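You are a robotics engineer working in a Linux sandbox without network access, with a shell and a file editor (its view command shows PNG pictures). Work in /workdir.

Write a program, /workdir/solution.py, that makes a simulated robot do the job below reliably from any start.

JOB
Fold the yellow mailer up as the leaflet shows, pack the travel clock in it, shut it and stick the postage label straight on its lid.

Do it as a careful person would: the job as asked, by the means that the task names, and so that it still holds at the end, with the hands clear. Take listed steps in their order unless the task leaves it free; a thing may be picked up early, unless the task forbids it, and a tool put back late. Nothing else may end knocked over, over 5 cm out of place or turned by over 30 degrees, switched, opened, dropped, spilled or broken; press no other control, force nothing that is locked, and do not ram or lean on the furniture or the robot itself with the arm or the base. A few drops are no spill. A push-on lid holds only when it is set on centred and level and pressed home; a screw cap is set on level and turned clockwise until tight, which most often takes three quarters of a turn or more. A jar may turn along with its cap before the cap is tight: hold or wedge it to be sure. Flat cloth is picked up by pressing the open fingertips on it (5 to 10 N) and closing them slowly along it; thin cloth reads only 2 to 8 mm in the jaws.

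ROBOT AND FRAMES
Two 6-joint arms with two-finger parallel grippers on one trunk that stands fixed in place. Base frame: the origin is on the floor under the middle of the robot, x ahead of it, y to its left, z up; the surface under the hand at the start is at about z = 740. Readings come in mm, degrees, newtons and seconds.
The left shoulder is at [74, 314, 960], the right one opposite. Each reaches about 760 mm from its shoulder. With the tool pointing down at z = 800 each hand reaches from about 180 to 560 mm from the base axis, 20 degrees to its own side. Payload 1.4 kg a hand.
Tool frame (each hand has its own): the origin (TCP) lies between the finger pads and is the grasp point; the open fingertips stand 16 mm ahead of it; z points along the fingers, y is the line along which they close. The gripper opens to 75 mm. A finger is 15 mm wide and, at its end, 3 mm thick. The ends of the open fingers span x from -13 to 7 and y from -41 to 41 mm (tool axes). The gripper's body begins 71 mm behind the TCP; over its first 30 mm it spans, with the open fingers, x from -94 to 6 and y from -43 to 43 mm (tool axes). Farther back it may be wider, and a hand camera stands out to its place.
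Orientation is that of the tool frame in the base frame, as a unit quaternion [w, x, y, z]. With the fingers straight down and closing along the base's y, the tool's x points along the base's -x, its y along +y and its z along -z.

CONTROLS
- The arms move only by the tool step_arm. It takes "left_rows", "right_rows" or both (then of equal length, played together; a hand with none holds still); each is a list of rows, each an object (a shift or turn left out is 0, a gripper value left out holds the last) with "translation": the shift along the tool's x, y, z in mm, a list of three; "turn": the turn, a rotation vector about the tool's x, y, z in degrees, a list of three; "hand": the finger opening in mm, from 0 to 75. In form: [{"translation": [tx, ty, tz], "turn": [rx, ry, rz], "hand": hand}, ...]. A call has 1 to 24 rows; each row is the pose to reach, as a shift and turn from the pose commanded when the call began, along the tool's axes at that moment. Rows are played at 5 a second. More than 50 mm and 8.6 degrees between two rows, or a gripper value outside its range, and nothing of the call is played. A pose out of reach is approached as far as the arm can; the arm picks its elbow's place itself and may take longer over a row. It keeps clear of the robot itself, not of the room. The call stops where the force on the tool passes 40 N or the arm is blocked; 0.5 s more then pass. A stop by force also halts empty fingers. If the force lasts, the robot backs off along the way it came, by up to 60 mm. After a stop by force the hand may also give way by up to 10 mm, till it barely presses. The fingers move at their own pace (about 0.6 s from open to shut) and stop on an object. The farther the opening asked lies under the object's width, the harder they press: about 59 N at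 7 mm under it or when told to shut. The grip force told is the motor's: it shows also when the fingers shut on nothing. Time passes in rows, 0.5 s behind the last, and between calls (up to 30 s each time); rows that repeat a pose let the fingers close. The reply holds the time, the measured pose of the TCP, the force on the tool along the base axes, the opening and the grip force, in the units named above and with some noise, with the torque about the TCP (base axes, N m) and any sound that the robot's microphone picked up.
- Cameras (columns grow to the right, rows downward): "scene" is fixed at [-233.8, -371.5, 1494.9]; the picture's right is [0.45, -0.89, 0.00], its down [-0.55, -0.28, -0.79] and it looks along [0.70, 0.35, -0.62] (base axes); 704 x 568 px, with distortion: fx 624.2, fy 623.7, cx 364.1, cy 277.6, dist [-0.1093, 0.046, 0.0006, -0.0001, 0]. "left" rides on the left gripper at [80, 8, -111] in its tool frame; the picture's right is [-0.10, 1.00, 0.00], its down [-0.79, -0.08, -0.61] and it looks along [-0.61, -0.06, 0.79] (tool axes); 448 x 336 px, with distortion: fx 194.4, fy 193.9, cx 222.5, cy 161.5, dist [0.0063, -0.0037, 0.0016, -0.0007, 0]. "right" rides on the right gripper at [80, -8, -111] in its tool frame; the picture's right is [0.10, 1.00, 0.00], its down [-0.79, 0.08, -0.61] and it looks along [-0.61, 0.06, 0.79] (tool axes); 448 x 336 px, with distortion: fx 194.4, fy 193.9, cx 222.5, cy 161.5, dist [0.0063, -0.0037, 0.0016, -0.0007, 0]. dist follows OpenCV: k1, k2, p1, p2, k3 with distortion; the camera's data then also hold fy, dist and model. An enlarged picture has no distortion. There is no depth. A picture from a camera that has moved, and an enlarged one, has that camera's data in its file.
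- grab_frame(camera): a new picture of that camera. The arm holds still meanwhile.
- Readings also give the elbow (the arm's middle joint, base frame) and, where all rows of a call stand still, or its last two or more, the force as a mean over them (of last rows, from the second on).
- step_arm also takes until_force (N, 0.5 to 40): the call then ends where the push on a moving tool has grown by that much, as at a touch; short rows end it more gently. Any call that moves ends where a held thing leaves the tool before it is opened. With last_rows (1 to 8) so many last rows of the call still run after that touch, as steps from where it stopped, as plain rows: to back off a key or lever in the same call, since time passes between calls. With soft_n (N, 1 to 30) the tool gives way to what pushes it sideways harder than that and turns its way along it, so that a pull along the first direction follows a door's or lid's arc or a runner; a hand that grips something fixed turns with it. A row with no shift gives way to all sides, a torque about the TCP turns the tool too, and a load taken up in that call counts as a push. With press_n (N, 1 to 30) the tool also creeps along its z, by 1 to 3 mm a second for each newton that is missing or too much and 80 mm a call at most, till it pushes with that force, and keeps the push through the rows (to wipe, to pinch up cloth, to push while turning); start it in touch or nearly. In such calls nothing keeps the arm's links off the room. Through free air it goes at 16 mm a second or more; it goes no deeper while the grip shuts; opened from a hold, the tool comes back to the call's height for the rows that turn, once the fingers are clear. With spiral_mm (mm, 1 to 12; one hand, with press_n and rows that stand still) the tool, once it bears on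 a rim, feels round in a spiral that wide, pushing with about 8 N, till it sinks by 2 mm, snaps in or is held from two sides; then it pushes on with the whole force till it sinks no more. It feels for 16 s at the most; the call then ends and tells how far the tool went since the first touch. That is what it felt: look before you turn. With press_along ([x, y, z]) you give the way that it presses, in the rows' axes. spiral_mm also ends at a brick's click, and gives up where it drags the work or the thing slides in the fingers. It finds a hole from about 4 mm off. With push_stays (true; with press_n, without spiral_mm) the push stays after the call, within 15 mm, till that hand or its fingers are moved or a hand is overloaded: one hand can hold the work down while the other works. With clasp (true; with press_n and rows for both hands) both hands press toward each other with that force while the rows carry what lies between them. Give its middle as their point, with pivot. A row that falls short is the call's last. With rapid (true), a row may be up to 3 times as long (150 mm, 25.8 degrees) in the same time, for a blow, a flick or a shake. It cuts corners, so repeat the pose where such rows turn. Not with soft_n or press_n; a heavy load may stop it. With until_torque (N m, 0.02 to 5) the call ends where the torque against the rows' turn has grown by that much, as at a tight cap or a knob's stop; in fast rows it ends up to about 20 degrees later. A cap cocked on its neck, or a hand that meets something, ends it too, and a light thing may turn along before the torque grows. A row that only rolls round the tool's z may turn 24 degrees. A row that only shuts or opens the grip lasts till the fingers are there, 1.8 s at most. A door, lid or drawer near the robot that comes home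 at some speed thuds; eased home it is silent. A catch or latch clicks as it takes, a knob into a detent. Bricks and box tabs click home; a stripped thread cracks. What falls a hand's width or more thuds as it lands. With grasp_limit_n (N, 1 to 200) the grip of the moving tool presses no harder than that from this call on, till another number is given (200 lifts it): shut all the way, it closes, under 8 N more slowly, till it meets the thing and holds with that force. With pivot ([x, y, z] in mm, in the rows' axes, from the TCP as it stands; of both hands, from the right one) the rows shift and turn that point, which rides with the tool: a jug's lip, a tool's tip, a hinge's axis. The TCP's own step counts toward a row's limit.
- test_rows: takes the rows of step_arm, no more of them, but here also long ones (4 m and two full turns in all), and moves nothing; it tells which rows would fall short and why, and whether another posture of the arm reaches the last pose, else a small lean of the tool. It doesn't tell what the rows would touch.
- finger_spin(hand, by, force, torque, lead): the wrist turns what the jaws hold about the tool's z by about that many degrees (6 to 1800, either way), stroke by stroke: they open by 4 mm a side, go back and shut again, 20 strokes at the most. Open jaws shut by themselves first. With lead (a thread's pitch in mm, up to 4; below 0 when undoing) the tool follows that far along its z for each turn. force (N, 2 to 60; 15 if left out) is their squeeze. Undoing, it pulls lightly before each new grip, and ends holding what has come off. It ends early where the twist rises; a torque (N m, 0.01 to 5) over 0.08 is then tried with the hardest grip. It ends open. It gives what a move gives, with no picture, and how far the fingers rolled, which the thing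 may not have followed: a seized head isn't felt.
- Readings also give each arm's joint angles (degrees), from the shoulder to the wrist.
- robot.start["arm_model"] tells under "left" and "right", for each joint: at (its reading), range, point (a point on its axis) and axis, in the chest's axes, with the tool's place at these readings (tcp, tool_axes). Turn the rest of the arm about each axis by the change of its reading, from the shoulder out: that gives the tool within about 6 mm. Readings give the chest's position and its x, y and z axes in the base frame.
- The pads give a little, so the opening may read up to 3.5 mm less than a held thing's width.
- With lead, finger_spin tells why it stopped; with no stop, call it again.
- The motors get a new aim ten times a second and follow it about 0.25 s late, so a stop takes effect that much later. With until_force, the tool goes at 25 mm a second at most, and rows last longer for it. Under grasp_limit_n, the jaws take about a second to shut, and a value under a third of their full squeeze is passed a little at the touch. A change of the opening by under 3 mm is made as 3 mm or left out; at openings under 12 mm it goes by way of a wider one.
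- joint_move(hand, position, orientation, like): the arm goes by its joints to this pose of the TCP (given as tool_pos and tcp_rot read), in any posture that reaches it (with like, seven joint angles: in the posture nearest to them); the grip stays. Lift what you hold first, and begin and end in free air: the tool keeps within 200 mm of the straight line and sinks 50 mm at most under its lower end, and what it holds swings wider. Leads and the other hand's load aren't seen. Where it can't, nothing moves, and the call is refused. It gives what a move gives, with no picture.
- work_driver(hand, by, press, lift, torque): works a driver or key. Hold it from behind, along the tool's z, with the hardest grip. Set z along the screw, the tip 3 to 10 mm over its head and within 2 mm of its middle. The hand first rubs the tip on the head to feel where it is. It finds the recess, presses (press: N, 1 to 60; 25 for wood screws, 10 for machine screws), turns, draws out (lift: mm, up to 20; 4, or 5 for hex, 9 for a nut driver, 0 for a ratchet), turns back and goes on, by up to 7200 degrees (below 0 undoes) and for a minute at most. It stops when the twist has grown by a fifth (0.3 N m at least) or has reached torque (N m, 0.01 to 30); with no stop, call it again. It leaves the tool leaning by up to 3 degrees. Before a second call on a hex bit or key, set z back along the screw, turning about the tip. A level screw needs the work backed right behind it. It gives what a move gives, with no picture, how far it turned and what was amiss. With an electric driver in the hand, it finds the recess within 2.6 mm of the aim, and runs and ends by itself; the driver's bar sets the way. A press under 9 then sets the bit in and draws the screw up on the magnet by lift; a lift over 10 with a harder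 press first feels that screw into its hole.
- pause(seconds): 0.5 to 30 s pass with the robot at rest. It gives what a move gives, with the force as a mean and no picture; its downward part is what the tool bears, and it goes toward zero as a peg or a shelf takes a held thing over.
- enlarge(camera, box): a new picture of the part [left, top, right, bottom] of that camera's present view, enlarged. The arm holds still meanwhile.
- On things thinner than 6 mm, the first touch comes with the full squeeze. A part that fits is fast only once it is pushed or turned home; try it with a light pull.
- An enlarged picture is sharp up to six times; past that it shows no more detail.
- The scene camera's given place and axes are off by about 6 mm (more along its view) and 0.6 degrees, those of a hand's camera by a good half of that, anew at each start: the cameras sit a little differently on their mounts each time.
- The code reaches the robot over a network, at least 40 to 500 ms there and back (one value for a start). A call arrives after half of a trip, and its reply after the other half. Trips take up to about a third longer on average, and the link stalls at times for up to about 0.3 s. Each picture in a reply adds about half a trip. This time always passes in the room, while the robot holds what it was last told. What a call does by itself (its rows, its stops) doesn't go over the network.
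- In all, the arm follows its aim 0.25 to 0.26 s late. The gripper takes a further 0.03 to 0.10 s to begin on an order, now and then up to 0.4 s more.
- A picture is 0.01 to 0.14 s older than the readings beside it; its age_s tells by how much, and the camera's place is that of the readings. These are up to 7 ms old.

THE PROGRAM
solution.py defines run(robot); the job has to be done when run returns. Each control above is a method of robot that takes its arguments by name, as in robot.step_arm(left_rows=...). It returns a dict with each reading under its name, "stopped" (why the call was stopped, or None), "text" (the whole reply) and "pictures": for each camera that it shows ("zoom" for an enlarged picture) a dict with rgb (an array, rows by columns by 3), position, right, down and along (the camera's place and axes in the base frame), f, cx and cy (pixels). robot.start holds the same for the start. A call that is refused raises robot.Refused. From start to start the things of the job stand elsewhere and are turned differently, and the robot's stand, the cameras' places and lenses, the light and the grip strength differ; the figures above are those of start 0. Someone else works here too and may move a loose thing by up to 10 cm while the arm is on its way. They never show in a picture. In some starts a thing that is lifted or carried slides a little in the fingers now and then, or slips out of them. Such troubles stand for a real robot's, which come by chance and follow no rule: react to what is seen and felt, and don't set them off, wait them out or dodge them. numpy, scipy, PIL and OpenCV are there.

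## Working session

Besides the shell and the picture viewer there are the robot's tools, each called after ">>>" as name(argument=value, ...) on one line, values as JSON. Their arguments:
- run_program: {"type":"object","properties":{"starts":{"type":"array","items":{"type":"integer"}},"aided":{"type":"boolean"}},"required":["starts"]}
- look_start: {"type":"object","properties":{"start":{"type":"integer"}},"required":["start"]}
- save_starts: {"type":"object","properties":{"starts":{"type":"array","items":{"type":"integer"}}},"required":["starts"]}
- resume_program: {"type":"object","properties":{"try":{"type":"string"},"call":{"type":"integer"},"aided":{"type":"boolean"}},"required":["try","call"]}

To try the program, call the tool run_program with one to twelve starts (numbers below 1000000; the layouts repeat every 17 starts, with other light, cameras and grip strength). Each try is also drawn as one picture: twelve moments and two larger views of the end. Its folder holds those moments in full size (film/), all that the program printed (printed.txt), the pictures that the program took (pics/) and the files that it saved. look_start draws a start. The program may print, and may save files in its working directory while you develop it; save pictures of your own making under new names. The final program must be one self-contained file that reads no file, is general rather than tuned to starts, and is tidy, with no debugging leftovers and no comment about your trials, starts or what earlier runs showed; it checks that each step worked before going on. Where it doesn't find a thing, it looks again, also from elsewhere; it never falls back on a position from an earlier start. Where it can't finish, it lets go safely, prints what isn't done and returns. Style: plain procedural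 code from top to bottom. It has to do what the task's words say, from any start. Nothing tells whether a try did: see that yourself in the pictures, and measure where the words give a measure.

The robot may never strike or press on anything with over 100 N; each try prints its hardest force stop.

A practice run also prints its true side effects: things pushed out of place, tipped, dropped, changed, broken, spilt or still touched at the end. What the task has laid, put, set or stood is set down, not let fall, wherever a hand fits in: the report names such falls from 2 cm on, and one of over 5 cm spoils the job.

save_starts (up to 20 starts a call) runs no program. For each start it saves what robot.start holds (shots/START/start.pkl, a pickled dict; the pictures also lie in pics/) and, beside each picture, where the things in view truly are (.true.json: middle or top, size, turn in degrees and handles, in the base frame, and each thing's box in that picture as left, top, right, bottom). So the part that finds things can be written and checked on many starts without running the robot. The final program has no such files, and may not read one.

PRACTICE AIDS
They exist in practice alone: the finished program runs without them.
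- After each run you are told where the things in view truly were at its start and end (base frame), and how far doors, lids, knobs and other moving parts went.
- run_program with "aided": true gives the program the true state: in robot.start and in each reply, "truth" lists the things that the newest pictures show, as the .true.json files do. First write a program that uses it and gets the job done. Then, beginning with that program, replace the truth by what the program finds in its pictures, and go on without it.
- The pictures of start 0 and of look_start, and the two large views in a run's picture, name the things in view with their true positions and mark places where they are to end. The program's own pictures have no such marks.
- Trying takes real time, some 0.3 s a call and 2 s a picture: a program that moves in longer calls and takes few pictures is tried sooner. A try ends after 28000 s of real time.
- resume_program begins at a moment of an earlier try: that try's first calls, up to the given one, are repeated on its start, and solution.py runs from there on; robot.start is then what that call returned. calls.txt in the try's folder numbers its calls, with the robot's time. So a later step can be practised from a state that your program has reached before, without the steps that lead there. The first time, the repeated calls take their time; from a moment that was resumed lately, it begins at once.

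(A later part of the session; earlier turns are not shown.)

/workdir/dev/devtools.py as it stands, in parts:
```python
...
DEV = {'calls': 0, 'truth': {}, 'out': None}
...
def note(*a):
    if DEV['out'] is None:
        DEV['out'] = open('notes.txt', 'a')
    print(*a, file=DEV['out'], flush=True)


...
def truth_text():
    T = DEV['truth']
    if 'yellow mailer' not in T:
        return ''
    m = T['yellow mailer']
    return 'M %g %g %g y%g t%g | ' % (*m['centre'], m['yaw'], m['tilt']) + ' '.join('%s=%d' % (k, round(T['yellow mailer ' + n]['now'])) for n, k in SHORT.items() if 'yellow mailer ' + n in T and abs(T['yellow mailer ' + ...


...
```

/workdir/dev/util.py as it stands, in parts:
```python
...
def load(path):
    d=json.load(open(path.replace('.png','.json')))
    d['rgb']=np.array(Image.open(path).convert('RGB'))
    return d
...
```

```bash
cd /workdir && cat src/a_geom.py src/b_arm.py
```

```text
import cv2
import numpy as np
from scipy.ndimage import map_coordinates
from scipy.optimize import least_squares
from scipy.spatial.transform import Rotation

SIDES = ('left', 'right')
SIGN = {'left': -1, 'right': 1}
OTHER = {'left': 'right', 'right': 'left'}
X, Y, Z = np.eye(3)
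TABLE = 740.0
TIP = np.array([0.0, 0.0, 16.0])
S = {}


class Failed(Exception):
    """A step of the job could not be done."""


# ---------------------------------------------------------------- geometry

def unit(v):
    v = np.asarray(v, float)
    return v / np.linalg.norm(v)


def cosd(a):
    return np.cos(np.radians(a))


def sind(a):
    return np.sin(np.radians(a))


def rot(axis, degrees):
    return cv2.Rodrigues(unit(axis) * np.radians(degrees))[0]


def rotvec(R):
    """Rotation vector in degrees."""
    return np.degrees(Rotation.from_matrix(R).as_rotvec())


def pose(p=(0, 0, 0), R=None):
    T = np.eye(4)
    T[:3, 3] = p
    if R is not None:
        T[:3, :3] = R
    return T


def inv(T):
    return pose(-T[:3, :3].T @ T[:3, 3], T[:3, :3].T)


def apply(T, points):
    return np.asarray(points, float) @ T[:3, :3].T + T[:3, 3]


def twist(d):
    """Pose from a shift (mm) and a rotation vector (degrees)."""
    return pose(d[:3], cv2.Rodrigues(np.radians(np.asarray(d[3:6], float)))[0])


def untwist(T):
    return np.r_[T[:3, 3], rotvec(T[:3, :3])]


def about(point, axis, degrees):
    R = rot(axis, degrees)
    return pose(np.asarray(point, float) - R @ np.asarray(point, float), R)


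def flat(x, y, yaw, z=TABLE):
    return pose([x, y, z], rot(Z, yaw))


def yaw_of(T):
    return np.degrees(np.arctan2(T[1, 0], T[0, 0]))


def wrap(angle, period=360):
    return (angle + period / 2) % period - period / 2


def axes(z, x=None, y=None):
    """Tool orientation from its z axis and the rough direction of its x or y axis."""
    z = unit(z)
    x = np.cross(y, z) if x is None else np.asarray(x, float)
    x = unit(x - z * np.dot(x, z))
    return np.stack([x, np.cross(z, x), z], 1)


def tip_at(p, R, point=TIP):
    """Tool pose that puts a point of the tool at p."""
    return pose(np.asarray(p, float) - R @ np.asarray(point, float), R)


def between(A, B, t):
    R = A[:3, :3] @ cv2.Rodrigues(np.radians(t * rotvec(A[:3, :3].T @ B[:3, :3])))[0]
    return tip_at((1 - t) * apply(A, TIP) + t * apply(B, TIP), R)


# ---------------------------------------------------------------- arms

JOINTS = [0, 1, 3, 4, 5, 6]
STIFFNESS = np.array([80, 80, 80, 10, 10, 10.])
# An arm's calibration: joint offsets, base pose, camera mount, sag per N m, link stretch.
CAL_SPREAD = np.r_[1, 1.5, 1.5, 2, 2, 3, 8, 5, 4, .4, .5, .4, 3, 3, 3, .3, .4, .3, .1, .15, .8, .4, .7, .7]


def chain(side, q, stretch=(0, 0)):
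    """Tool pose, joint points and joint axes of the nominal arm."""
    m = S['model'][side]
    T, points, directions = pose(S['chest']), [], []
    for k in range(6):
        if k in (2, 3):
            T = T @ pose(stretch[k - 2] * unit(m['point'][k] - m['point'][k - 1]))
        points.append(apply(T, m['point'][k]))
        directions.append(T[:3, :3] @ m['axis'][k])
        T = T @ about(m['point'][k], m['axis'][k], q[k] - m['at'][k])
    return T @ m['tool'], np.array(points), np.array(directions)


def weight_torque(side, q):
    """Rough torque of the arm's own weight on each joint."""
    T, p, a = chain(side, q)
    centres = np.array([p[0], (p[1] + p[2]) / 2, (p[2] + p[3]) / 2, p[4], p[5], apply(T, [-44, 0, -85])])
    weights = np.array([0, 1.47, .98, .47, .4, .7]) * 9.81e-3
    levers = [weights[k:] @ (centres[k:] - p[k]) for k in range(6)]
    return np.array([r[0] * a[k, 1] - r[1] * a[k, 0] for k, r in enumerate(levers)])


def true_chain(side, q, cal, torque):
    T, p, a = chain(side, q + cal[:6] + np.r_[0, cal[18:22], 0] * torque, cal[22:24])
    shoulder = pose(p[0])
    B = shoulder @ twist(cal[6:12]) @ inv(shoulder)
    return B @ T, apply(B, p), a @ B[:3, :3].T


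def solve(side, goal, q):
    """Joint readings at which the tool truly stands at the goal, and how far it falls short."""
    m = S['model'][side]
    q = np.array(q, float)
    for _ in range(25):
        T, p, a = true_chain(side, q, S['cal'][side], weight_torque(side, q))
        tip = apply(T, TIP)
        miss = np.r_[apply(goal, TIP) - tip, rotvec(goal[:3, :3] @ T[:3, :3].T)]
        jac = np.c_[np.radians(np.cross(a, tip - p)), a].T
        for _ in range(2):
            step = np.linalg.solve(jac.T @ jac + 1e-3 * np.eye(6), jac.T @ miss)
            jac = jac * ~(((q <= m['low']) & (step < 0)) | ((q >= m['high']) & (step > 0)))
        step *= min(1, 15 / max(np.abs(step).max(), 1e-9))
        q, before = np.clip(q + step, m['low'], m['high']), q
        if np.abs(q - before).max() < .05:
            break
    return q, np.linalg.norm(miss)


def joints(side):
    return np.array(S['reply'][side + '_joint angles'], float)[JOINTS]


def read_pose(side):
    w, x, y, z = S['reply'][side + '_tcp_rot']
    return pose(S['reply'][side + '_tool_pos'], Rotation.from_quat([x, y, z, w]).as_matrix())


def tool(side):
    """Where the tool truly is, by the readings and the calibration."""
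    q = joints(side)
    return true_chain(side, q, S['cal'][side], weight_torque(side, q))[0] @ inv(chain(side, q)[0]) @ read_pose(side)


def opening(side):
    return S['reply'][side + '_opening']


def resync(side):
    S['cmd'][side] = read_pose(side)
    S['q'][side] = joints(side)
    S['aim'][side] = tool(side)
    S['push'][side] = np.zeros(3)


def begin(robot):
    start = robot.start
    S.update(robot=robot, reply=start, chest=np.round(start['chest position']), sounds='')
    for key in ('model', 'cal', 'mount', 'cmd', 'q', 'aim', 'hand', 'way', 'lag', 'lags', 'push'):
        S[key] = {}
    for side in SIDES:
        m = start['arm_model'][side]
        limits = np.array(m['range'], float)[JOINTS]
        S['model'][side] = {
            'at': np.array(m['at'], float)[JOINTS], 'point': np.array(m['point'], float)[JOINTS],
            'axis': np.array([unit(m['axis'][j]) for j in JOINTS]), 'low': limits[:, 0] + 3, 'high': limits[:, 1] - 3,
            'tool': pose(m['tcp'], Rotation.from_matrix(np.array(m['tool_axes']).T).as_matrix())}
        S['cal'][side] = np.zeros(len(CAL_SPREAD))
        S['mount'][side] = inv(read_pose(side)) @ camera_pose(start['pictures'][side])
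        S['hand'][side] = opening(side)
        S['way'][side] = np.zeros(6)
        S['lag'][side] = np.zeros((3, 6))
        S['lags'][side] = []
        resync(side)


def command(side, goal, push):
    """The pose to command so that the soft arm comes to rest at the goal, its fingertips pushing with that force."""
    q, short = solve(side, goal, S['q'][side])
    if short > 3:
        note('short', side, round(short), np.round(q))
    S['way'][side] = np.clip(S['way'][side] + (q - S['q'][side]) / .15, -1, 1)
    S['q'][side] = q
    friction, sag, bias = S['lag'][side]
    T, p, a = chain(side, q)
    strain = np.degrees(np.cross(a, apply(T, TIP) - p) @ push / 1000 / STIFFNESS)
    return chain(side, q + friction * S['way'][side] + sag * weight_torque(side, q) + bias + strain)[0]


def learn_lag(side):
    """With the arm at rest in free air, update its joints' friction and sag."""
    q = joints(side)
    T, p, a = chain(side, q)
    now, cmd = read_pose(side), S['cmd'][side]
    jac = np.c_[np.radians(np.cross(a, now[:3, 3] - p)), a].T
    behind = np.linalg.solve(jac, np.r_[cmd[:3, 3] - now[:3, 3], rotvec(cmd[:3, :3] @ now[:3, :3].T)])
    S['lags'][side].append((behind, S['way'][side].copy(), weight_torque(side, q)))
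    behind, way, torque = map(np.array, zip(*S['lags'][side]))
    for k in range(6):
        A = np.r_[np.c_[way[:, k], torque[:, k], np.ones(len(way))], np.diag([.7, .5, 1.])]
        S['lag'][side][:, k] = np.linalg.lstsq(A, np.r_[np.clip(behind[:, k], -2.5, 2.5), .15, 0, 0], rcond=None)[0]


def play(paths, **options):
    """Play paths (side: list of (true pose, opening, push)) together. False if the robot stopped early."""
    count = max(map(len, paths.values()))
    steps, last = [], dict(S['cmd'])
    for i in range(count):
        goals = {side: path[min(i, len(path) - 1)] for side, path in paths.items()}
        cmds = {side: command(side, goals[side][0], goals[side][2]) for side in paths}
        moves = [untwist(inv(last[side]) @ cmds[side]) for side in paths]
        parts = 1 + int(max(max(np.linalg.norm(d[:3]) / 47, np.linalg.norm(d[3:]) / 8.3) for d in moves))
        for k in range(1, parts + 1):
            steps.append({side: (between(last[side], cmds[side], k / parts), goals[side][1]) for side in paths})
        last.update(cmds)
    for side in paths:
        S['aim'][side], _, S['push'][side] = paths[side][-1]
    size = 24 if len(steps) <= 24 else 20
    for i in range(0, len(steps), size):
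        rows = {side + '_rows': [] for side in paths}
        for side in paths:
            for step in steps[i:i + size]:
                d, hand = untwist(inv(S['cmd'][side]) @ step[side][0]), step[side][1]
                row = {'translation': d[:3].tolist(), 'turn': d[3:].tolist()}
                if hand is not None:
                    row['hand'] = S['hand'][side] = float(np.clip(hand, 0, 75))
                rows[side + '_rows'].append(row)
        if S.get('test'):
            note(S['robot'].test_rows(**rows)['text'])
        S['reply'] = S['robot'].step_arm(**rows, **options)
        for side in paths:
            S['cmd'][side] = steps[i:i + size][-1][side][0]
        heard()
        if S['reply']['stopped'] or 'out of reach' in S['reply']['text']:
            note('STOPPED', S['reply']['stopped'])
            for side in paths:
                resync(side)
            return False
    return True


def move(left=None, right=None, hands=(None, None), pushes=(None, None), mm=35, rows=1, hold=0, **options):
    """Move either or both tools through a pose or a list of poses, at most mm a row and at least rows a leg.

    A pose in a list may be a tuple (pose, push) or (pose, push, opening). Pushes are in the mailer's axes."""
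    ways = {}
    for side, way, hand, push in zip(SIDES, (left, right), hands, pushes):
        if way is not None:
            ways[side] = [(S['aim'][side], S['push'][side], None)]
            for stop in way if isinstance(way, list) else [way]:
                T, force, gap = (stop + (hand,))[:3] if isinstance(stop, tuple) else (stop, push, hand)
                ways[side].append((T, np.zeros(3) if force is None else S['M'][:3, :3] @ force, gap))
    paths = {side: [] for side in ways}
    for i in range(1, max(map(len, ways.values()))):
        legs = {side: (way[min(i - 1, len(way) - 1)], way[min(i, len(way) - 1)]) for side, way in ways.items()}
        count = max(rows, 1 + int(max(max(np.linalg.norm(apply(b[0], TIP) - apply(a[0], TIP)) / (mm + .01),
                                          np.linalg.norm(untwist(inv(a[0]) @ b[0])[3:]) / 7.6) for a, b in legs.values())))
        for side, (a, b) in legs.items():
            paths[side] += [(between(a[0], b[0], t), b[2], a[1] + t * (b[1] - a[1])) for t in np.arange(1, count + 1) / count]
    return play({side: path + path[-1:] * hold for side, path in paths.items()}, **options)


def go(side, way, hand=None, push=None, **options):
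    return move(**{side: way}, hands=(hand, hand), pushes=(push, push), **options)


def grip(side, hand, rows=2, **options):
    return play({side: [(S['aim'][side], hand, S['push'][side])] * rows}, **options)


def settle(side, goal, tolerance=.7, tries=3):
    """Correct the tool in free air until the readings put it at the goal."""
    for _ in range(tries):
        miss = apply(goal, TIP) - apply(tool(side), TIP)
        if np.linalg.norm(miss) < tolerance:
            return
        way = S['way'][side].copy()
        go(side, pose(.7 * miss) @ S['aim'][side])


def felt(side):
    """The force that the fingertips put on what they touch, from how far the joints trail their command."""
    q = joints(side)
    T, p, a = chain(side, q)
    now, cmd = read_pose(side), S['cmd'][side]
    jac = np.c_[np.radians(np.cross(a, now[:3, 3] - p)), a].T
    behind = np.linalg.solve(jac, np.r_[cmd[:3, 3] - now[:3, 3], rotvec(cmd[:3, :3] @ now[:3, :3].T)])
    behind -= S['lag'][side][1] * weight_torque(side, q) + S['lag'][side][2]
    give = np.degrees(np.cross(a, apply(T, TIP) - p) / 1000 / STIFFNESS[:, None])
    return S['M'][:3, :3].T @ np.linalg.lstsq(give, behind, rcond=None)[0]
```

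```bash
cd /workdir && cat src/c_vis.py src/d_blank.py src/e_cal.py
```

```text
# ---------------------------------------------------------------- cameras

def camera_pose(picture):
    R = np.array([picture['right'], picture['down'], picture['along']], float).T
    return pose(picture['position'], Rotation.from_matrix(R).as_matrix())


def pixels(view, c):
    """Pixels of points given in the camera's frame."""
    depth = np.maximum(c[..., 2], 1)
    x, y = np.clip(c[..., 0] / depth, -1.7, 1.7), np.clip(c[..., 1] / depth, -1.7, 1.7)
    if view.get('dist') is not None:
        k1, k2, p1, p2, k3 = view['dist']
        r2 = np.minimum(x * x + y * y, 2.5)
        g = 1 + k1 * r2 + k2 * r2 ** 2 + k3 * r2 ** 3
        x, y = x * g + 2 * p1 * x * y + p2 * (r2 + 2 * x * x), y * g + p1 * (r2 + 2 * y * y) + 2 * p2 * x * y
    return np.stack([view['f'] * x + view['cx'], view.get('fy', view['f']) * y + view['cy']], -1)


def project(view, points):
    return pixels(view, apply(inv(view['pose']), points))


def rays(view, points):
    """Directions through pixels, in the camera's frame."""
    K = np.array([[view['f'], 0, view['cx']], [0, view.get('fy', view['f']), view['cy']], [0, 0, 1.]])
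    dist = np.array(view['dist'], float) if view.get('dist') is not None else None
    q = cv2.undistortPoints(np.asarray(points, float).reshape(-1, 1, 2), K, dist)[:, 0]
    return np.c_[q, np.ones(len(q))]


def on_level(view, points, z):
    """Where the rays through pixels meet the level z."""
    d = rays(view, points) @ view['pose'][:3, :3].T
    return view['pose'][:3, 3] + d * ((z - view['pose'][2, 3]) / d[:, 2])[:, None]


def look(camera, box=None):
    """A new picture, with the calibrated pose of its camera."""
    if box is None:
        view = dict(S['robot'].grab_frame(camera=camera)['pictures'][camera])
    else:
        view = dict(S['robot'].enlarge(camera=camera, box=[int(v) for v in box])['pictures']['zoom'])
    view['name'] = camera
    if camera == 'scene':
        view['pose'] = S.get('scene fix', np.eye(4)) @ camera_pose(view)
    else:
        view['pose'] = tool(camera) @ twist(S['cal'][camera][12:18]) @ S['mount'][camera]
    view['tools'] = {side: (tool(side), opening(side), joints(side)) for side in SIDES}
    keep(view)
    return view


def sample(image, q):
    return map_coordinates(image, [q[..., 1], q[..., 0]], order=1, mode='nearest')


# ---------------------------------------------------------------- the mailer

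# The mailer's frame: origin under the middle of its floor, x to the right, y toward the lid.
CARD = 3.0


def mirrored(half):
    return half + [(-x, y) for x, y in half[::-1]]


def make_panels():
    """name: (parent, point on the crease, axis that folds it up, outline), all on the flat blank."""
    panels = {
        'floor': (None, None, None, mirrored([(88.2, -51.5), (88.2, 51.5)])),
        'front': ('floor', (0, -51.5), -X, mirrored([(3, -89.2), (8, -92.2), (11.1, -99.6), (86.3, -99.6), (86.3, -51.5)])),
        'back': ('floor', (0, 51.5), X, mirrored([(86.3, 51.5), (86.3, 100.7)])),
        'lid': ('back', (0, 99.6), X, mirrored([(78.2, 99.6), (78.2, 200.5)])),
        'tuck': ('lid', (0, 199), X, mirrored([(72.8, 199), (72.8, 220.6), (71.2, 228.4), (66, 235.9), (59.9, 240), (50.8, 241.9)]))}
    sides = {
        'outer': ('floor', 88.2, [(88.2, -51.5), (95.3, -53), (137.8, -53), (137.8, 53), (95.3, 53), (88.2, 51.5)]),
        'top': ('outer', 136.2, [(136.2, -48.8), (143.1, -48.8), (143.1, 48.8), (136.2, 48.8)]),
        'inner': ('top', 143.1, [(143.1, -48.8), (150, -48.6), (190.4, -45.7), (190.4, -10.1), (193.3, -8), (193.3, 8),
                                 (190.4, 10.1), (190.4, 45.7), (150, 48.6), (143.1, 48.8)]),
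        'front ear': ('front', 84.9, [(84.9, -97.6), (108.2, -96.2), (133.1, -81.8), (133.1, -59), (129.3, -55.2), (84.9, -55.2)]),
        'back ear': ('back', 84.9, [(84.9, 55.2), (129.3, 55.2), (133.1, 59), (133.1, 81.8), (108.2, 96.2), (84.9, 97.6)]),
        'wing': ('lid', 76.6, [(76.6, 103), (83.8, 103.9), (89.4, 106.7), (97.5, 113.6), (104.1, 122), (110.3, 131.9),
                               (116.8, 145), (116.8, 179.4), (76.6, 194.2)])}
    for side in SIDES:
        s = SIGN[side]
        for name, (parent, x, outline) in sides.items():
            parent = parent if parent in panels else side + ' ' + parent
            panels[side + ' ' + name] = (parent, (s * x, 0), -s * Y, [(s * x, y) for x, y in outline][::s])
    return panels


PANELS = make_panels()


def panel_poses(angles):
    """For each panel, the pose that takes it from the flat blank to its place at these crease angles."""
    poses = {}
    for name, (parent, point, axis, _) in PANELS.items():
        poses[name] = poses[parent] @ about([*point, CARD / 2], axis, angles.get(name, 0)) if parent else np.eye(4)
    return poses


def on_blank(x, y):
    return any(cv2.pointPolygonTest(np.float32(p[3]), (float(x), float(y)), False) >= 0 for p in PANELS.values())


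def edge_points(outline, step):
    """Points along an outline, each with its outward normal."""
    outline = np.array(outline, float)
    points = []
    for a, b in zip(outline, np.roll(outline, -1, 0)):
        length = np.linalg.norm(b - a)
        count = int(length / step + .3) if length > 7 else 0
        points += [[*(a + (b - a) * (k + .5) / count), (b - a)[1] / length, (a - b)[0] / length] for k in range(count)]
    return points


def blank_rim():
    rim = np.array([e for p in PANELS.values() for e in edge_points(p[3], 5)
                    if not any(on_blank(e[0] + d * e[2], e[1] + d * e[3]) for d in (2, 5))])
    return np.c_[rim[:, :2], np.full(len(rim), CARD)], np.c_[rim[:, 2:], np.zeros(len(rim))]


RIM, RIM_OUT = blank_rim()


def yellow_mask(view):
    hsv = cv2.cvtColor(cv2.GaussianBlur(view['rgb'], (0, 0), .8), cv2.COLOR_RGB2HSV)
    return (hsv[..., 0] > 14) & (hsv[..., 0] < 34) & (hsv[..., 1] > 130) & (hsv[..., 2] > 60)


def search_blank(views):
    """Rough pose of the flat blank: the best overlap of its shape with the yellow in the pictures."""
    cell = 4
    x, y = np.meshgrid(np.arange(0, 900, cell), np.arange(-600, 700, cell))
    ground = np.dstack([x, y, np.full(x.shape, TABLE + CARD)])
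    votes = np.zeros(x.shape, np.float32)
    for view in views:
        vote = np.where(yellow_mask(view), 1., -1. * (view['rgb'].min(2) > 100)).astype(np.float32)
        q = project(view, ground).astype(np.float32)
        votes += cv2.remap(vote, q[..., 0], q[..., 1], cv2.INTER_LINEAR)
    best = (0, None)
    for yaw in range(0, 360, 3):
        shape = np.zeros((131, 131), np.float32)
        for panel in PANELS.values():
            cv2.fillPoly(shape, [np.int32(np.array(panel[3]) @ rot(Z, yaw)[:2, :2].T / cell + 65.5)], 1)
        _, score, _, (col, row) = cv2.minMaxLoc(cv2.filter2D(votes, -1, shape / shape.sum(), borderType=cv2.BORDER_CONSTANT))
        if score > best[0]:
            best = (score, flat(x[row, col], y[row, col], yaw))
    return best[1] if best[0] > .4 else None


def strongest(profile, steps):
    """Place and height of each profile's peak."""
    k, i = np.clip(profile.argmax(1), 1, profile.shape[1] - 2), np.arange(len(profile))
    bend = np.minimum(profile[i, k - 1] - 2 * profile[i, k] + profile[i, k + 1], -1e-6)
    return steps[k] + (steps[1] - steps[0]) * np.clip(.5 * (profile[i, k - 1] - profile[i, k + 1]) / bend, -1, 1), profile[i, k]


def fit_blank(view, M, reaches=(25, 15, 8, 4, 3)):
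    """Fit the flat blank's rim in one picture. Gives its pose in the camera's frame and that pose's weights."""
    rgb = view['rgb'].astype(np.float32)
    tint = cv2.GaussianBlur(rgb[..., :2].mean(2) - rgb[..., 2], (0, 0), .6)
    mask = yellow_mask(view)
    if mask.sum() < 1000:
        return None
    level, light, size = np.median(tint[mask]), rgb.max(2), np.array(tint.shape[::-1])
    C = inv(view['pose']) @ M
    for reach in reaches:
        q = pixels(view, apply(C, RIM))
        along = pixels(view, apply(C, RIM + np.cross(Z, RIM_OUT))) - q
        normal = along[:, ::-1] * [-1, 1] / (np.linalg.norm(along, axis=1)[:, None] + 1e-9)
        steps = np.arange(-reach - 3, reach + 3.1, .5)
        line = q[:, None] + steps[:, None] * normal[:, None]
        t, b = sample(tint, line), sample(light, line)
        shift, height = strongest((t[:, 4:-8] - t[:, 8:-4]) * (b[:, 12:] > .6 * b[:, :-12]), steps[6:-6])
        edge = q + shift[:, None] * normal
        ok = (height > .25 * level) & (apply(C, RIM)[:, 2] > 20) & (edge > 3).all(1) & (edge < size - 4).all(1)
        if ok.sum() < 25:
            return None

        def misses(d):
            return np.r_[((pixels(view, apply(C @ twist(d), RIM[ok])) - edge[ok]) * normal[ok]).sum(1), .02 * d]
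        fit = least_squares(misses, np.zeros(6), loss='cauchy', f_scale=max(.4, reach / 6))
        C = C @ twist(fit.x)
    if (np.abs(fit.fun[:-6]) < .5).sum() < max(25, .65 * ok.sum()):
        return None
    return C, np.linalg.inv(fit.jac.T @ fit.jac) * .5 ** 2


# ---------------------------------------------------------------- calibration

def finger_corners(gap):
    """The corners of the two fingertips that stand out in the hand camera's picture."""
    return np.array([[5.8, -gap / 2 - 1.3, 16], [5.8, gap / 2 + 1.3, 16]])


def sight_fingertips(side):
    """Rays from the hand's camera to its two fingertips, or None against a dark background."""
    corners = apply(inv(S['mount'][side]), finger_corners(opening(side)))
    col, row = pixels(S['robot'].start['pictures'][side], corners).mean(0)
    view = look(side, [col - 76, row - 57, col + 76, row + 57])
    zoom = view['f'] / S['robot'].start['pictures'][side]['f']
    found = []
    for q in pixels(view, corners):
        left, top = np.maximum(q - zoom * np.array([20, 18]), 0).astype(int)
        patch = view['rgb'][top:top + int(42 * zoom), left:left + int(40 * zoom)].max(2)
        patch = cv2.resize(cv2.GaussianBlur(patch, (0, 0), .7), None, fx=3, fy=3, interpolation=cv2.INTER_CUBIC)
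        dark, bright = np.percentile(patch, [5, 70])
        labels = cv2.connectedComponents(np.uint8(patch < (dark + bright) / 2))[1]
        if bright - dark < 40 or not labels[-1].any():
            return None
        rows, cols = np.nonzero(labels == np.bincount(labels[-1][labels[-1] > 0]).argmax())
        if rows.min() == 0:
            return None
        found.append([left + (cols[rows < rows.min() + 3 * zoom].mean() + .5) / 3 - .5, top + rows.min() / 3 - .5])
    seen = rays(view, found)[:, :2]
    expected = corners[:, :2] / corners[:, 2:]
    gap = np.abs(np.diff(seen - expected, axis=0)[0])
    return (seen, opening(side)) if gap[0] < .06 and gap[1] < .015 else None


def fit_calibration(sights, tips):
    """Fit both arms' errors, their cameras' mounts and the blank's place to all sightings."""
    count, M0 = len(CAL_SPREAD), S['M']

    def arm_misses(side, x, M):
        cal = x * CAL_SPREAD
        mount = twist(cal[12:18]) @ S['mount'][side]
        misses = [x]
        for q, torque, fine, C, weight in sights[side]:
            misses.append(weight @ untwist(inv(true_chain(side, q, cal, torque)[0] @ fine @ mount @ C) @ M))
        for seen, gap in tips[side]:
            c = apply(inv(mount), finger_corners(gap))
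            misses.append((c[:, :2] / c[:, 2:] - seen).ravel() / .0012)
        return np.concatenate(misses)

    def misses(x):
        M = M0 @ flat(*x[-3:], z=0)
        return np.r_[arm_misses('left', x[:count], M), arm_misses('right', x[count:-3], M), x[-3:] / 30]
    first = np.r_[S['cal']['left'] / CAL_SPREAD, S['cal']['right'] / CAL_SPREAD, 0, 0, 0]
    fit = least_squares(misses, first, loss='soft_l1', f_scale=2.5, max_nfev=15)
    S['M'] = M0 @ flat(*fit.x[-3:], z=0)
    for side, x in zip(SIDES, (fit.x[:count], fit.x[count:-3])):
        before = tool(side)
        S['cal'][side] = x * CAL_SPREAD
        S['aim'][side] = tool(side) @ inv(before) @ S['aim'][side]
    note('cal', round(fit.cost), len(fit.fun), S['M'][:3, 3], yaw_of(S['M']), S['cal'])


def hand_axes(side, heading, lean=0, roll=0):
    """Fingers down, leaning toward a heading (degrees inward from straight ahead), the camera behind them."""
    R = rot(Z, SIGN[side] * heading) @ rot(Y, -lean) @ axes(-Z, x=-X)
    return R @ rot(Z, -SIGN[side] * roll)


def lookout(side, heading=40):
    return tip_at([290, -SIGN[side] * 210 + 30, 945], hand_axes(side, heading, -5))


def find_blank():
    for heading in (40, 10, 70):
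        move(lookout('left', heading), lookout('right', heading), hands=(75, 75))
        for side in SIDES:
            learn_lag(side)
        views = [look(side) for side in SIDES]
        rough = search_blank(views)
        for view in views:
            fit = fit_blank(view, rough) if rough is not None else None
            if fit:
                T = view['pose'] @ fit[0]
                S['M'] = flat(T[0, 3], T[1, 3], yaw_of(T))
                return
    raise Failed('the flat mailer was not found')


def calibrate():
    """Look at the flat blank from several postures with each hand."""
    sights, tips = {side: [] for side in SIDES}, {side: [] for side in SIDES}
    centre = apply(S['M'], [0, 30, 0])
    centre[0] = np.clip(centre[0], 320, 430)
    postures = [(0, 40, 110, 20, 0, 0), (30, 60, 50, 90, 0, 0), (40, 30, 70, 90, 25, 50), (0, 60, 50, 90, 45, -70),
                (-50, 50, 60, 20, 35, 20), (-30, -30, 60, 45, 15, -60), (30, -20, 80, 90, 20, 0), (-20, 100, 70, 60, -10, 0)]
    for side in SIDES:
        for ahead, aside, up, heading, lean, roll in postures:
            go(side, tip_at(centre + [ahead, -SIGN[side] * aside, up], hand_axes(side, heading, lean, roll)), hold=1)
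            learn_lag(side)
            fit = fit_blank(look(side), S['M'])
            if fit:
                q = joints(side)
                slack = np.diag([.4, .4, .3, .08, .08, .08]) ** 2
                sights[side].append((q, weight_torque(side, q), inv(chain(side, q)[0]) @ read_pose(side), fit[0],
                                     np.linalg.cholesky(np.linalg.inv(fit[1] + slack)).T))
            if len(tips[side]) < 2:
                tips[side] += filter(None, [sight_fingertips(side)])
        note(side, len(sights[side]), tips[side], S['lag'][side])
        if len(sights[side]) < 4 or not tips[side]:
            raise Failed('the %s hand could not be calibrated' % side)
        go(side, lookout(side))
    fit_calibration(sights, tips)
```

```bash
cd /workdir && cat dev/devtools.py dev/x.py dev/off.py
```

```text
import pickle, os, sys, time
np.set_printoptions(suppress=True, precision=2, linewidth=200)
DEV = {'calls': 0, 'truth': {}, 'out': None}
SHORT = {'front wall': 'F', 'back wall': 'B', 'lid': 'L', 'tuck flap': 'T'}
for _s in ('left', 'right'):
    for _n, _k in (('outer wall', 'o'), ('wall top', 't'), ('inner wall', 'i'), ('front ear', 'fe'), ('back ear', 'be'), ('lid wing', 'w')):
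        SHORT[_s + ' ' + _n] = _s[0] + _k


def note(*a):
    if DEV['out'] is None:
        DEV['out'] = open('notes.txt', 'a')
    print(*a, file=DEV['out'], flush=True)


class Spy:
    def __init__(self, robot):
        self.robot = robot; self.start = robot.start; self.Refused = robot.Refused
        self.take(robot.start)

    def take(self, r):
        DEV['truth'] = {t['name']: t for t in r.get('truth', [])}

    def __getattr__(self, name):
        def call(**kw):
            r = getattr(self.robot, name)(**kw)
            DEV['calls'] += 1
            self.take(r)
            return r
        return call


def truth_text():
    T = DEV['truth']
    if 'yellow mailer' not in T:
        return ''
    m = T['yellow mailer']
    return 'M %g %g %g y%g t%g | ' % (*m['centre'], m['yaw'], m['tilt']) + ' '.join('%s=%d' % (k, round(T['yellow mailer ' + n]['now'])) for n, k in SHORT.items() if 'yellow mailer ' + n in T and abs(T['yellow mailer ' + n]['now']) > .6)


def truth_M():
    m = DEV['truth']['yellow mailer']
    return flat(m['centre'][0], m['centre'][1], m['yaw'])


def heard():
    r = S['reply']
    known = ('time', 'left_', 'right_', 'chest', 'left joints allow', 'right joints allow')
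    extra = [l for l in r['text'].split('\n') if not l.startswith(known)]
    if 'M' in S:
        Mi = inv(S['M'])
        o = '#%d t%.0f ' % (DEV['calls'], r['time'])
        for side in SIDES:
            p = apply(Mi @ tool(side), TIP)
            moved = np.linalg.norm(p - DEV.get(side, 0)) > .6 or np.abs(S['cmd'][side] - DEV.get(side + 'c', 0)).max() > .01 or abs(opening(side) - DEV.get(side + 'o', 0)) > .5
            if moved:
                DEV[side] = p; DEV[side + 'c'] = S['cmd'][side]; DEV[side + 'o'] = opening(side)
                o += '%s(%.1f %.1f %.1f) e(%.1f %.1f %.1f) f(%.1f %.1f %.1f) o%.1f ' % (side[0].upper(), *p, *(p - apply(Mi @ S['aim'][side], TIP)), *felt(side), opening(side))
        note(o, truth_text(), *extra)


def keep(view):
    d = {k: v for k, v in view.items()}
    d['rgb'] = cv2.imencode('.png', view['rgb'])[1]
    d['truth'] = DEV['truth']; d['M'] = S.get('M'); d['angles'] = dict(S.get('angles', {}))
    os.makedirs('views', exist_ok=True)
    pickle.dump(d, open('views/%04d_%s.pkl' % (DEV['calls'], view['name']), 'wb'))


def shot(centre=(0, 0, 30), size=170, hands=()):
    v = dict(S['scene0']); v['pose'] = camera_pose(v)
    c = apply(S['M'], centre); q = project(v, c); w = size * v['f'] / np.linalg.norm(c - v['pose'][:3, 3])
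    look('scene', [max(0, q[0] - w), max(0, q[1] - .8 * w), min(704, q[0] + w), min(568, q[1] + .8 * w)])
    for h in hands:
        look(h)


def checkpoint(name):
    pickle.dump(({k: v for k, v in S.items() if k != 'robot'}, DEV['calls'], S['robot'].start), open('cp_%s.pkl' % name, 'wb'))
    note('CHECKPOINT', name, 'call', DEV['calls'])


def dev_begin(robot, restore=None):
    spy = Spy(robot)
    if restore:
        state, DEV['calls'], spy.start = pickle.load(open('/workdir/runs/%s/cp_%s.pkl' % restore, 'rb'))
        S.update(state); S['robot'] = spy
    else:
        begin(spy)
        S['scene0'] = robot.start['pictures']['scene']


def at(side,p,heading=90,lean=0,roll=0,point=TIP,tilt=0):
    return S['M']@tip_at(p,rot(X,tilt)@rot(Z,90)@hand_axes(side,heading,lean,roll),point)
def run(robot):
    dev_begin(robot,('005_start16','cal'))
    S['push']={s:np.zeros(3) for s in SIDES}
    C=[6.5,0,17.4]
    L=lambda p: at('left',p,90,40,0,C)
    R=lambda p,t=30: at('right',p,90,15,0,C,t)
    move([L([-55,0,100]),L([-55,0,8])],[R([40,-110,100]),R([40,-104,10])],hands=(75,0))
    move([L([-55,0,2]),(L([-55,0,3]),-12*Z)],R([40,-104,1]),mm=3,rows=3)
    go('right',R([40,-102,1]),push=5*Y,rows=4)
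    for z in (2,4,6):
        go('right',R([40,-102,z]),push=5*Y,rows=2)
    for a in (10,20,35,50,70,90):
        go('right',R([40,-51.5-2-47*cosd(a),1+46*sind(a)]),push=5*np.array([0,cosd(a),-sind(a)])*cosd(a),mm=5)
        if a in (20,90): look('right')
    go('right',R([40,-110,30]),mm=10)
    grip('right',0,10)
    go('right',R([40,-110,5]),mm=10)
    for a in (20,50,70,90,110,130,150):
        go('right',R([40,-51.5-4*sind(a)-36*cosd(a),1.5-4*cosd(a)+36*sind(a)]),mm=8)
    look('right')
    go('right',[R([40,-50,45]),R([40,-100,40])],mm=10)
    grip('right',0,10)
    S['reply']=S['robot'].pause(seconds=10); heard()
    look('right');look('left')
    checkpoint('a')
import glob,pickle,types,os,sys,time
for _f in sorted(glob.glob('/workdir/src/[a-y]_*.py')): exec(compile(open(_f).read(),_f,'exec'))
from PIL import Image
np.set_printoptions(suppress=True,precision=2,linewidth=200)
note=print
def keep(v): pass
def heard(): pass
def save(a,name='m'): Image.fromarray(np.ascontiguousarray(a)).save('/workdir/pics/'+name+'.png')
def start(s):
    st=pickle.load(open('/workdir/shots/%d/start.pkl'%(s%17),'rb')); begin(types.SimpleNamespace(start=st)); return st
def loadview(f):
    v=pickle.load(open(f,'rb')); v['rgb']=cv2.imdecode(v['rgb'],1); v['n']=int(os.path.basename(f)[:4]); return v
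def rundir(r):
    if r in ('-',None): return sorted(glob.glob('/workdir/runs/*'))[-1]
    a=str(r).split('_'); return sorted(glob.glob('/workdir/runs/%03d_*%s'%(int(a[0]),'start'+a[1] if len(a)>1 else '')) or glob.glob('/workdir/runs/%03d_*start%s_*'%(int(a[0]),a[1])))[0]
def views(r,pat='*'): return [loadview(f) for f in sorted(glob.glob(rundir(r)+'/views/'+pat+'.pkl'))]
def montage(ims,cols=3,w=448,h=350):
    ims=[cv2.resize(i,(w,h),interpolation=cv2.INTER_AREA if i.shape[1]>w else cv2.INTER_CUBIC) for i in ims]
    while len(ims)%cols: ims.append(ims[0]*0)
    return np.vstack([np.hstack(ims[i:i+cols]) for i in range(0,len(ims),cols)])
```

View /workdir/start0/pics/000_scene.png

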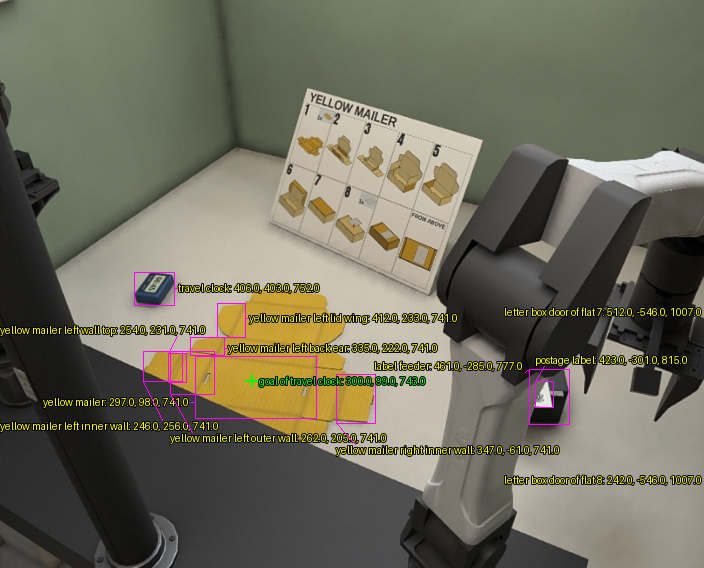

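```bash
cd /workdir && ls shots/8/pics && python3 -c "
import json
t=json.load(open('shots/8/pics/'+[f for f in __import__('os').listdir('shots/8/pics') if 'scene.true' in f][0]))
for x in (t if isinstance(t,list) else t['things']): print(x)
" | cut -c1-420; cat runs/005_start8/notes.txt | tail -12 | cut -c1-400
```

```text
000_left.json
000_left.png
000_left.true.json
000_right.json
000_right.png
000_right.true.json
000_scene.json
000_scene.png
000_scene.true.json
{'name': 'yellow mailer', 'centre': [394.0, 2.0, 741.0], 'size': [176.0, 103.0, 3.0], 'yaw': -104.0, 'tilt': 0, 'foot_top_z': [740.0, 743.0], 'box': [350, 306, 444, 415]}
{'name': 'travel clock', 'centre': [454.0, 381.0, 752.0], 'size': [72.0, 50.0, 24.0], 'yaw': -168.0, 'tilt': 0, 'foot_top_z': [740.0, 764.0], 'box': [260, 186, 299, 227]}
{'name': 'yellow mailer inside', 'top': [398.0, 1.0, 743.0], 'size': [132.0, 76.0], 'yaw': -104.0}
{'name': 'postage label', 'centre': [493.0, -245.0, 815.0], 'size': [60.0, 84.0, 0.0], 'yaw': -107.0, 'tilt': 0, 'foot_top_z': [814.0, 816.0], 'box': [526, 382, 576, 437]}
{'name': 'yellow mailer right inner wall', 'centre': [353.0, -159.0, 741.0], 'handles': [[350.0, -175.0, 741.0]], 'moves': 'turns', 'axis': [-0.97, 0.24, 0.0], 'pivot': [359.0, -137.0, 741.0], 'now': 0.0, 'shut_open': [90.0, 0.0], 'box': [419, 434, 443, 461]}
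{'name': 'yellow mailer right wall top', 'centre': [360.0, -134.0, 741.0], 'moves': 'turns', 'axis': [-0.97, 0.24, 0.0], 'pivot': [361.0, -130.0, 741.0], 'now': 0.0, 'shut_open': [90.0, 0.0], 'box': [418, 432, 427, 440]}
{'name': 'yellow mailer right front ear', 'centre': [296.0, -84.0, 741.0], 'handles': [[296.0, -102.0, 741.0]], 'moves': 'turns', 'axis': [-0.97, 0.24, 0.0], 'pivot': [299.0, -62.0, 741.0], 'now': -0.0, 'shut_open': [90.0, 0.0], 'box': [380, 415, 412, 445]}
{'name': 'yellow mailer right outer wall', 'centre': [367.0, -107.0, 741.0], 'moves': 'turns', 'axis': [-0.97, 0.24, 0.0], 'pivot': [373.0, -84.0, 741.0], 'now': -0.0, 'shut_open': [90.0, 0.0], 'box': [402, 402, 446, 438]}
{'name': 'yellow mailer right back ear', 'centre': [440.0, -120.0, 741.0], 'handles': [[432.0, -136.0, 741.0]], 'moves': 'turns', 'axis': [-0.97, 0.24, 0.0], 'pivot': [447.0, -99.0, 741.0], 'now': 0.0, 'shut_open': [90.0, 0.0]}
{'name': 'yellow mailer front wall', 'centre': [321.0, 20.0, 741.0], 'moves': 'turns', 'axis': [0.24, 0.97, 0.0], 'pivot': [344.0, 15.0, 741.0], 'now': 0.0, 'shut_open': [90.0, 0.0], 'box': [330, 336, 400, 428]}
{'name': 'yellow mailer back wall', 'centre': [467.0, -17.0, 741.0], 'moves': 'turns', 'axis': [-0.24, -0.97, 0.0], 'pivot': [444.0, -11.0, 741.0], 'now': -0.0, 'shut_open': [90.0, 0.0], 'box': [397, 294, 465, 378]}
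{'name': 'yellow mailer right lid wing', 'centre': [517.0, -126.0, 741.0], 'handles': [[525.0, -142.0, 741.0]], 'moves': 'turns', 'axis': [-0.97, 0.24, 0.0], 'pivot': [519.0, -109.0, 741.0], 'now': 0.0, 'shut_open': [90.0, 0.0]}
{'name': 'label feeder', 'centre': [532.0, -257.0, 777.0], 'size': [120.0, 118.0, 75.0], 'yaw': -107.0, 'tilt': 0, 'foot_top_z': [740.0, 815.0], 'box': [515, 351, 610, 444]}
{'name': 'yellow mailer lid', 'centre': [539.0, -35.0, 741.0], 'moves': 'turns', 'axis': [-0.24, -0.97, 0.0], 'pivot': [491.0, -22.0, 741.0], 'now': -0.0, 'shut_open': [90.0, 0.0], 'box': [420, 271, 508, 364]}
{'name': 'yellow mailer left front ear', 'centre': [348.0, 124.0, 741.0], 'handles': [[356.0, 140.0, 741.0]], 'moves': 'turns', 'axis': [0.97, -0.24, 0.0], 'pivot': [341.0, 103.0, 741.0], 'now': -0.0, 'shut_open': [90.0, 0.0], 'box': [324, 317, 349, 348]}
{'name': 'yellow mailer left outer wall', 'centre': [422.0, 111.0, 741.0], 'moves': 'turns', 'axis': [0.97, -0.24, 0.0], 'pivot': [416.0, 88.0, 741.0], 'now': -0.0, 'shut_open': [90.0, 0.0], 'box': [336, 285, 396, 334]}
#37 t49 R(-29.8 53.9 80.2) e(-1.8 1.2 0.2) f(2 -2 -0) o75.1  M 394 2 741 y-104 t0 | F=0 B=0 L=0 lo=0 lt=0 lfe=0 lbe=0 lw=0 ro=0 rt=0 rbe=0 rw=0
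#39 t51 R(103.7 38.9 68.5) e(2.3 -1.7 -1.5) f(0 1 -0) o75.1  M 394 2 741 y-104 t0 | F=0 B=0 L=0 T=0 lbe=0 ro=0 rt=0 ri=0 rfe=0 rbe=0 rw=0
right 8 [(array([[-0.27, -0.16],
       [ 0.29, -0.11]]), 75.1), (array([[-0.27, -0.16],
       [ 0.29, -0.11]]), 75.1)] [[ 0.25  0.44  0.58  0.34  0.29  0.21]
 [ 0.    0.01 -0.05  0.06 -0.09  0.  ]
 [ 0.02 -0.09  0.01  0.02  0.11 -0.01]]
#41 t53  M 394 2 741 y-104 t0 | F=0 lo=0 lt=0 li=0 lfe=0 ro=0 rt=0 ri=0 rfe=0 rbe=0
cal 111 163 [386.63  -7.4  740.  ] -104.73056237448408 {'left': array([ 0.43, -0.67,  1.06,  1.11,  0.16,  2.77,  5.2 , -3.21,  1.2 ,  0.21, -0.52, -0.07, -0.17, -2.42,  5.39,  0.08, -0.5 , -0.11,  0.05,  0.02,  0.65, -0.  ,  0.03,  0.74]), 'right': array([-0.09, -0.74,  0.91,  0.23,  1.52,  2.76, -6.49, -8.2 ,  0.54, -0.1 , -0.33, -0.01, -4.8 , -1.36,  4.05, -0.37, -0.11, -0.1 ,  0.03, -0.01,  0.
time 51.472421169281006
#43 t57  M 394 2 741 y-104 t0 | F=0 lo=0 lt=0 li=0 lfe=0 ro=0 rt=0 ri=0 rfe=0 rbe=0 rw=0
CHECKPOINT cal call 43
```

```bash
cd /workdir && python3 - <<'E'
import re
s=open('dev/devtools.py').read()
s=s.replace("        note(o, truth_text(), *extra)\n","""        note(o, truth_text(), *extra)
    if DEV.get('strict') and (r['stopped'] or 'out of reach' in r['text']):
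        raise SystemExit('stopped')
""")
open('dev/devtools.py','w').write(s)
s=open('dev/x.py').read()
s=s.replace("005_start16","005_start8").replace("    C=[6.5","    DEV['strict']=1\n    C=[6.5")
open('dev/x.py','w').write(s)
E
./mk
```

```text
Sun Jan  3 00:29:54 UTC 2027
```

>>> resume_program(try="005_start8", call=43, aided=true)

```text
start 8: the program ran to its end; ended at 102 s after 30 calls; force stops 0; side effects: lp mailer is still touched; picture: runs/011_start8/film.png
truly, at the start (base frame, mm): yellow mailer middle [394.0, 2.0, 741.0], turned -104.0 degrees; travel clock middle [454.0, 381.0, 752.0], turned -168.0 degrees; yellow mailer inside top [398.0, 1.0, 743.0], turned -104.0 degrees; postage label middle [493.0, -245.0, 815.0], turned -107.0 degrees; yellow mailer right inner wall middle [353.0, -159.0, 741.0], turned to 0.0 degrees (shut 90.0, open 0.0); yellow mailer right wall top middle [360.0, -134.0, 741.0], turned to 0.0 degrees (shut 90.0, open 0.0); yellow mailer right front ear middle [296.0, -84.0, 741.0], turned to -0.0 degrees (shut 90.0, open 0.0); yellow mailer right outer wall middle [367.0, -107.0, 741.0], turned to -0.0 degrees (shut 90.0, open 0.0); yellow mailer right back ear middle [440.0, -120.0, 741.0], turned to 0.0 degrees (shut 90.0, open 0.0); yellow mailer front wall middle [321.0, 20.0, 741.0], turned to 0.0 degrees (shut 90.0, open 0.0); yellow mailer back wall middle [467.0, -17.0, 741.0], turned to -0.0 degrees (shut 90.0, open 0.0); yellow mailer right lid wing middle [517.0, -126.0, 741.0], turned to 0.0 degrees (shut 90.0, open 0.0); label feeder middle [532.0, -257.0, 777.0], turned -107.0 degrees; yellow mailer lid middle [539.0, -35.0, 741.0], turned to -0.0 degrees (shut 90.0,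 open 0.0); yellow mailer left front ear middle [348.0, 124.0, 741.0], turned to -0.0 degrees (shut 90.0, open 0.0); yellow mailer left outer wall middle [422.0, 111.0, 741.0], turned to -0.0 degrees (shut 90.0, open 0.0)
truly, at the end (base frame, mm): yellow mailer middle [397.0, 3.0, 741.0], turned -103.0 degrees; travel clock middle [454.0, 381.0, 752.0], turned -168.0 degrees; yellow mailer inside top [401.0, 2.0, 743.0], turned -103.0 degrees; postage label middle [493.0, -245.0, 815.0], turned -107.0 degrees; yellow mailer left outer wall middle [423.0, 112.0, 742.0], turned to 0.0 degrees (shut 90.0, open 0.0); yellow mailer front wall middle [324.0, 20.0, 742.0], turned to 0.0 degrees (shut 90.0, open 0.0); yellow mailer left wall top middle [429.0, 139.0, 742.0], turned to -0.0 degrees (shut 90.0, open 0.0); yellow mailer left front ear middle [349.0, 124.0, 742.0], turned to 0.0 degrees (shut 90.0, open 0.0); yellow mailer left back ear middle [494.0, 90.0, 742.0], turned to 0.0 degrees (shut 90.0, open 0.0); yellow mailer right front ear middle [300.0, -85.0, 742.0], turned to 0.0 degrees (shut 90.0, open 0.0); yellow mailer back wall middle [471.0, -15.0, 741.0], turned to 0.0 degrees (shut 90.0, open 0.0); yellow mailer left inner wall middle [435.0, 165.0, 742.0], turned to -0.0 degrees (shut 90.0, open 0.0); yellow mailer right outer wall middle [371.0, -107.0, 741.0], turned to -0.0 degrees (shut 90.0, open 0.0); yellow mailer left lid wing middle [565.0, 60.0, 742.0], turned to 0.0 degrees (shut 90.0, open 0.0); yellow mailer right wall top middle [365.0, -134.0, 741.0], turned to 0.0 degrees (shut 90.0, open 0.0); yellow mailer lid middle [543.0, -31.0, 741.0], turned to -0.0 degrees (shut 90.0, open 0.0)
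truly, parts that move: yellow mailer right inner wall turns from 90 (shut) to 0 (open) degrees: 0 at the start, 0 to 0 on the way, 0 at the end; yellow mailer right wall top turns from 90 (shut) to 0 (open) degrees: 0 at the start, 0 to 0 on the way, 0 at the end; yellow mailer right front ear turns from 90 (shut) to 0 (open) degrees: -0 at the start, -0 to -0 on the way, 0 at the end; yellow mailer right outer wall turns from 90 (shut) to 0 (open) degrees: -0 at the start, -0 to -0 on the way, -0 at the end; yellow mailer right back ear turns from 90 (shut) to 0 (open) degrees: 0 at the start, 0 to 0 on the way, 0 at the end; yellow mailer front wall turns from 90 (shut) to 0 (open) degrees: 0 at the start, 0 to 0 on the way, 0 at the end; yellow mailer back wall turns from 90 (shut) to 0 (open) degrees: -0 at the start, -0 to -0 on the way, 0 at the end; yellow mailer right lid wing turns from 90 (shut) to 0 (open) degrees: 0 at the start, 0 to 0 on the way, 0 at the end
```

```bash
cd /workdir && ./nt
```

```text
runs/011_start8
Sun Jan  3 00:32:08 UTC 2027
#44 t60 L(-50.7 -1.9 11.6) e(0.2 -1.9 -1.7) f(1.1 0.2 -1.3) o75.1 R(37.5 -105.9 12.6) e(3.4 -0.4 0.0) f(-1.0 1.9 -3.5) o0.0  M 394 2 741 y-104 t0 | 
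#45 t62 L(-53.7 -3.0 5.8) e(-2.8 -3.0 -2.4) f(-0.0 -0.4 -10.7) o75.1 R(37.0 -105.7 5.3) e(2.9 -0.2 1.7) f(-1.4 2.5 -4.5) o0.0  M 394 2 741 y-104 t0 | 
#46 t63 L(-52.9 -3.0 6.0) e(-1.9 -3.0 -2.2) f(-0.1 -0.4 -10.5) o75.1 R(36.4 -100.4 5.6) e(2.3 3.1 2.0) f(-0.7 5.8 -3.0) o0.0  M 394 2 741 y-104 t0 | 
#47 t64 R(36.5 -99.3 5.9) e(2.5 4.2 1.3) f(0.2 3.9 -0.1) o0.0  M 395 2 741 y-104 t0 | 
#48 t65 R(37.7 -94.1 11.3) e(3.6 9.4 4.7) f(0.1 2.4 0.1) o0.0  M 395 2 741 y-103 t0 | 
#49 t66 R(38.1 -84.9 16.1) e(4.1 18.7 7.5) f(0.3 -0.2 1.4) o0.0  M 395 2 741 y-103 t0 | 
#50 t67 R(37.3 -82.9 19.6) e(3.2 18.4 8.0) f(0.6 -0.6 0.7) o0.0  M 395 2 741 y-103 t0 | 
#51 t68 R(36.7 -82.4 24.5) e(2.7 16.8 5.1) f(0.4 -1.3 1.4) o0.0  M 395 2 741 y-103 t0 | 
#53 t69 R(37.8 -83.4 31.1) e(3.8 10.1 1.1) f(0.1 -0.7 0.8) o0.0  M 395 2 741 y-103 t0 | 
#54 t70 R(36.9 -79.9 37.1) e(2.8 5.3 -1.8) f(0.6 -1.5 1.3) o0.0  M 395 2 741 y-103 t0 | 
#55 t72 R(34.6 -70.8 45.8) e(0.5 0.3 -1.1) f(0.0 -0.6 0.4) o0.0  M 395 2 741 y-103 t0 | 
#56 t73 R(27.5 -52.2 53.7) e(-6.6 2.8 4.0) f(-0.2 -0.1 -0.5) o0.0  M 395 2 741 y-103 t0 | 
#58 t75 R(37.1 -112.8 30.8) e(3.0 -1.3 -1.8) f(0.2 0.4 -0.9) o0.0  M 395 2 741 y-103 t0 | 
#59 t78  M 395 2 741 y-103 t0 | 
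#60 t79 R(36.2 -112.0 6.6) e(2.1 -0.5 -1.1) f(-0.1 0.6 -1.2) o0.0  M 395 2 741 y-103 t0 | 
#61 t80 R(30.2 -87.9 14.3) e(-3.9 0.3 1.7) f(-0.2 -0.7 0.5) o0.0  M 395 2 741 y-103 t0 | 
#62 t81 R(31.1 -79.3 30.7) e(-2.9 -0.0 1.5) f(0.5 -0.9 1.1) o0.0  M 395 2 741 y-103 t0 | 
#63 t82 R(30.9 -69.0 38.5) e(-3.1 0.0 1.9) f(0.4 -0.7 0.9) o0.0  M 395 2 741 y-103 t0 | 
#64 t83 R(31.0 -56.3 42.2) e(-3.1 0.7 2.1) f(0.3 -0.7 1.0) o0.0  M 395 2 741 y-103 t0 | 
#65 t84 R(30.8 -43.8 41.0) e(-3.3 0.7 1.6) f(-0.6 1.1 -1.9) o0.0  M 395 2 741 y-103 t0 | 
#66 t85 R(30.9 -39.0 34.4) e(-3.2 -6.1 0.2) f(-0.9 2.9 -3.2) o0.0  M 395 2 741 y-103 t0 | 
#67 t86 L(-53.8 -2.0 6.0) e(-2.9 -2.0 -2.2) f(-0.2 -0.7 -10.4) o74.5 R(28.4 -35.8 31.5) e(-5.7 -12.0 5.9) f(-2.4 6.8 -8.6) o0.0  M 397 3 741 y-103 t0 | 
#69 t89 R(35.2 -102.9 43.2) e(1.1 -1.4 0.5) f(0.1 0.1 0.3) o0.0  M 397 3 741 y-103 t0 | 
#70 t91  M 397 3 741 y-103 t0 | 
#71 t102  M 397 3 741 y-103 t0 | 
CHECKPOINT a call 73
```

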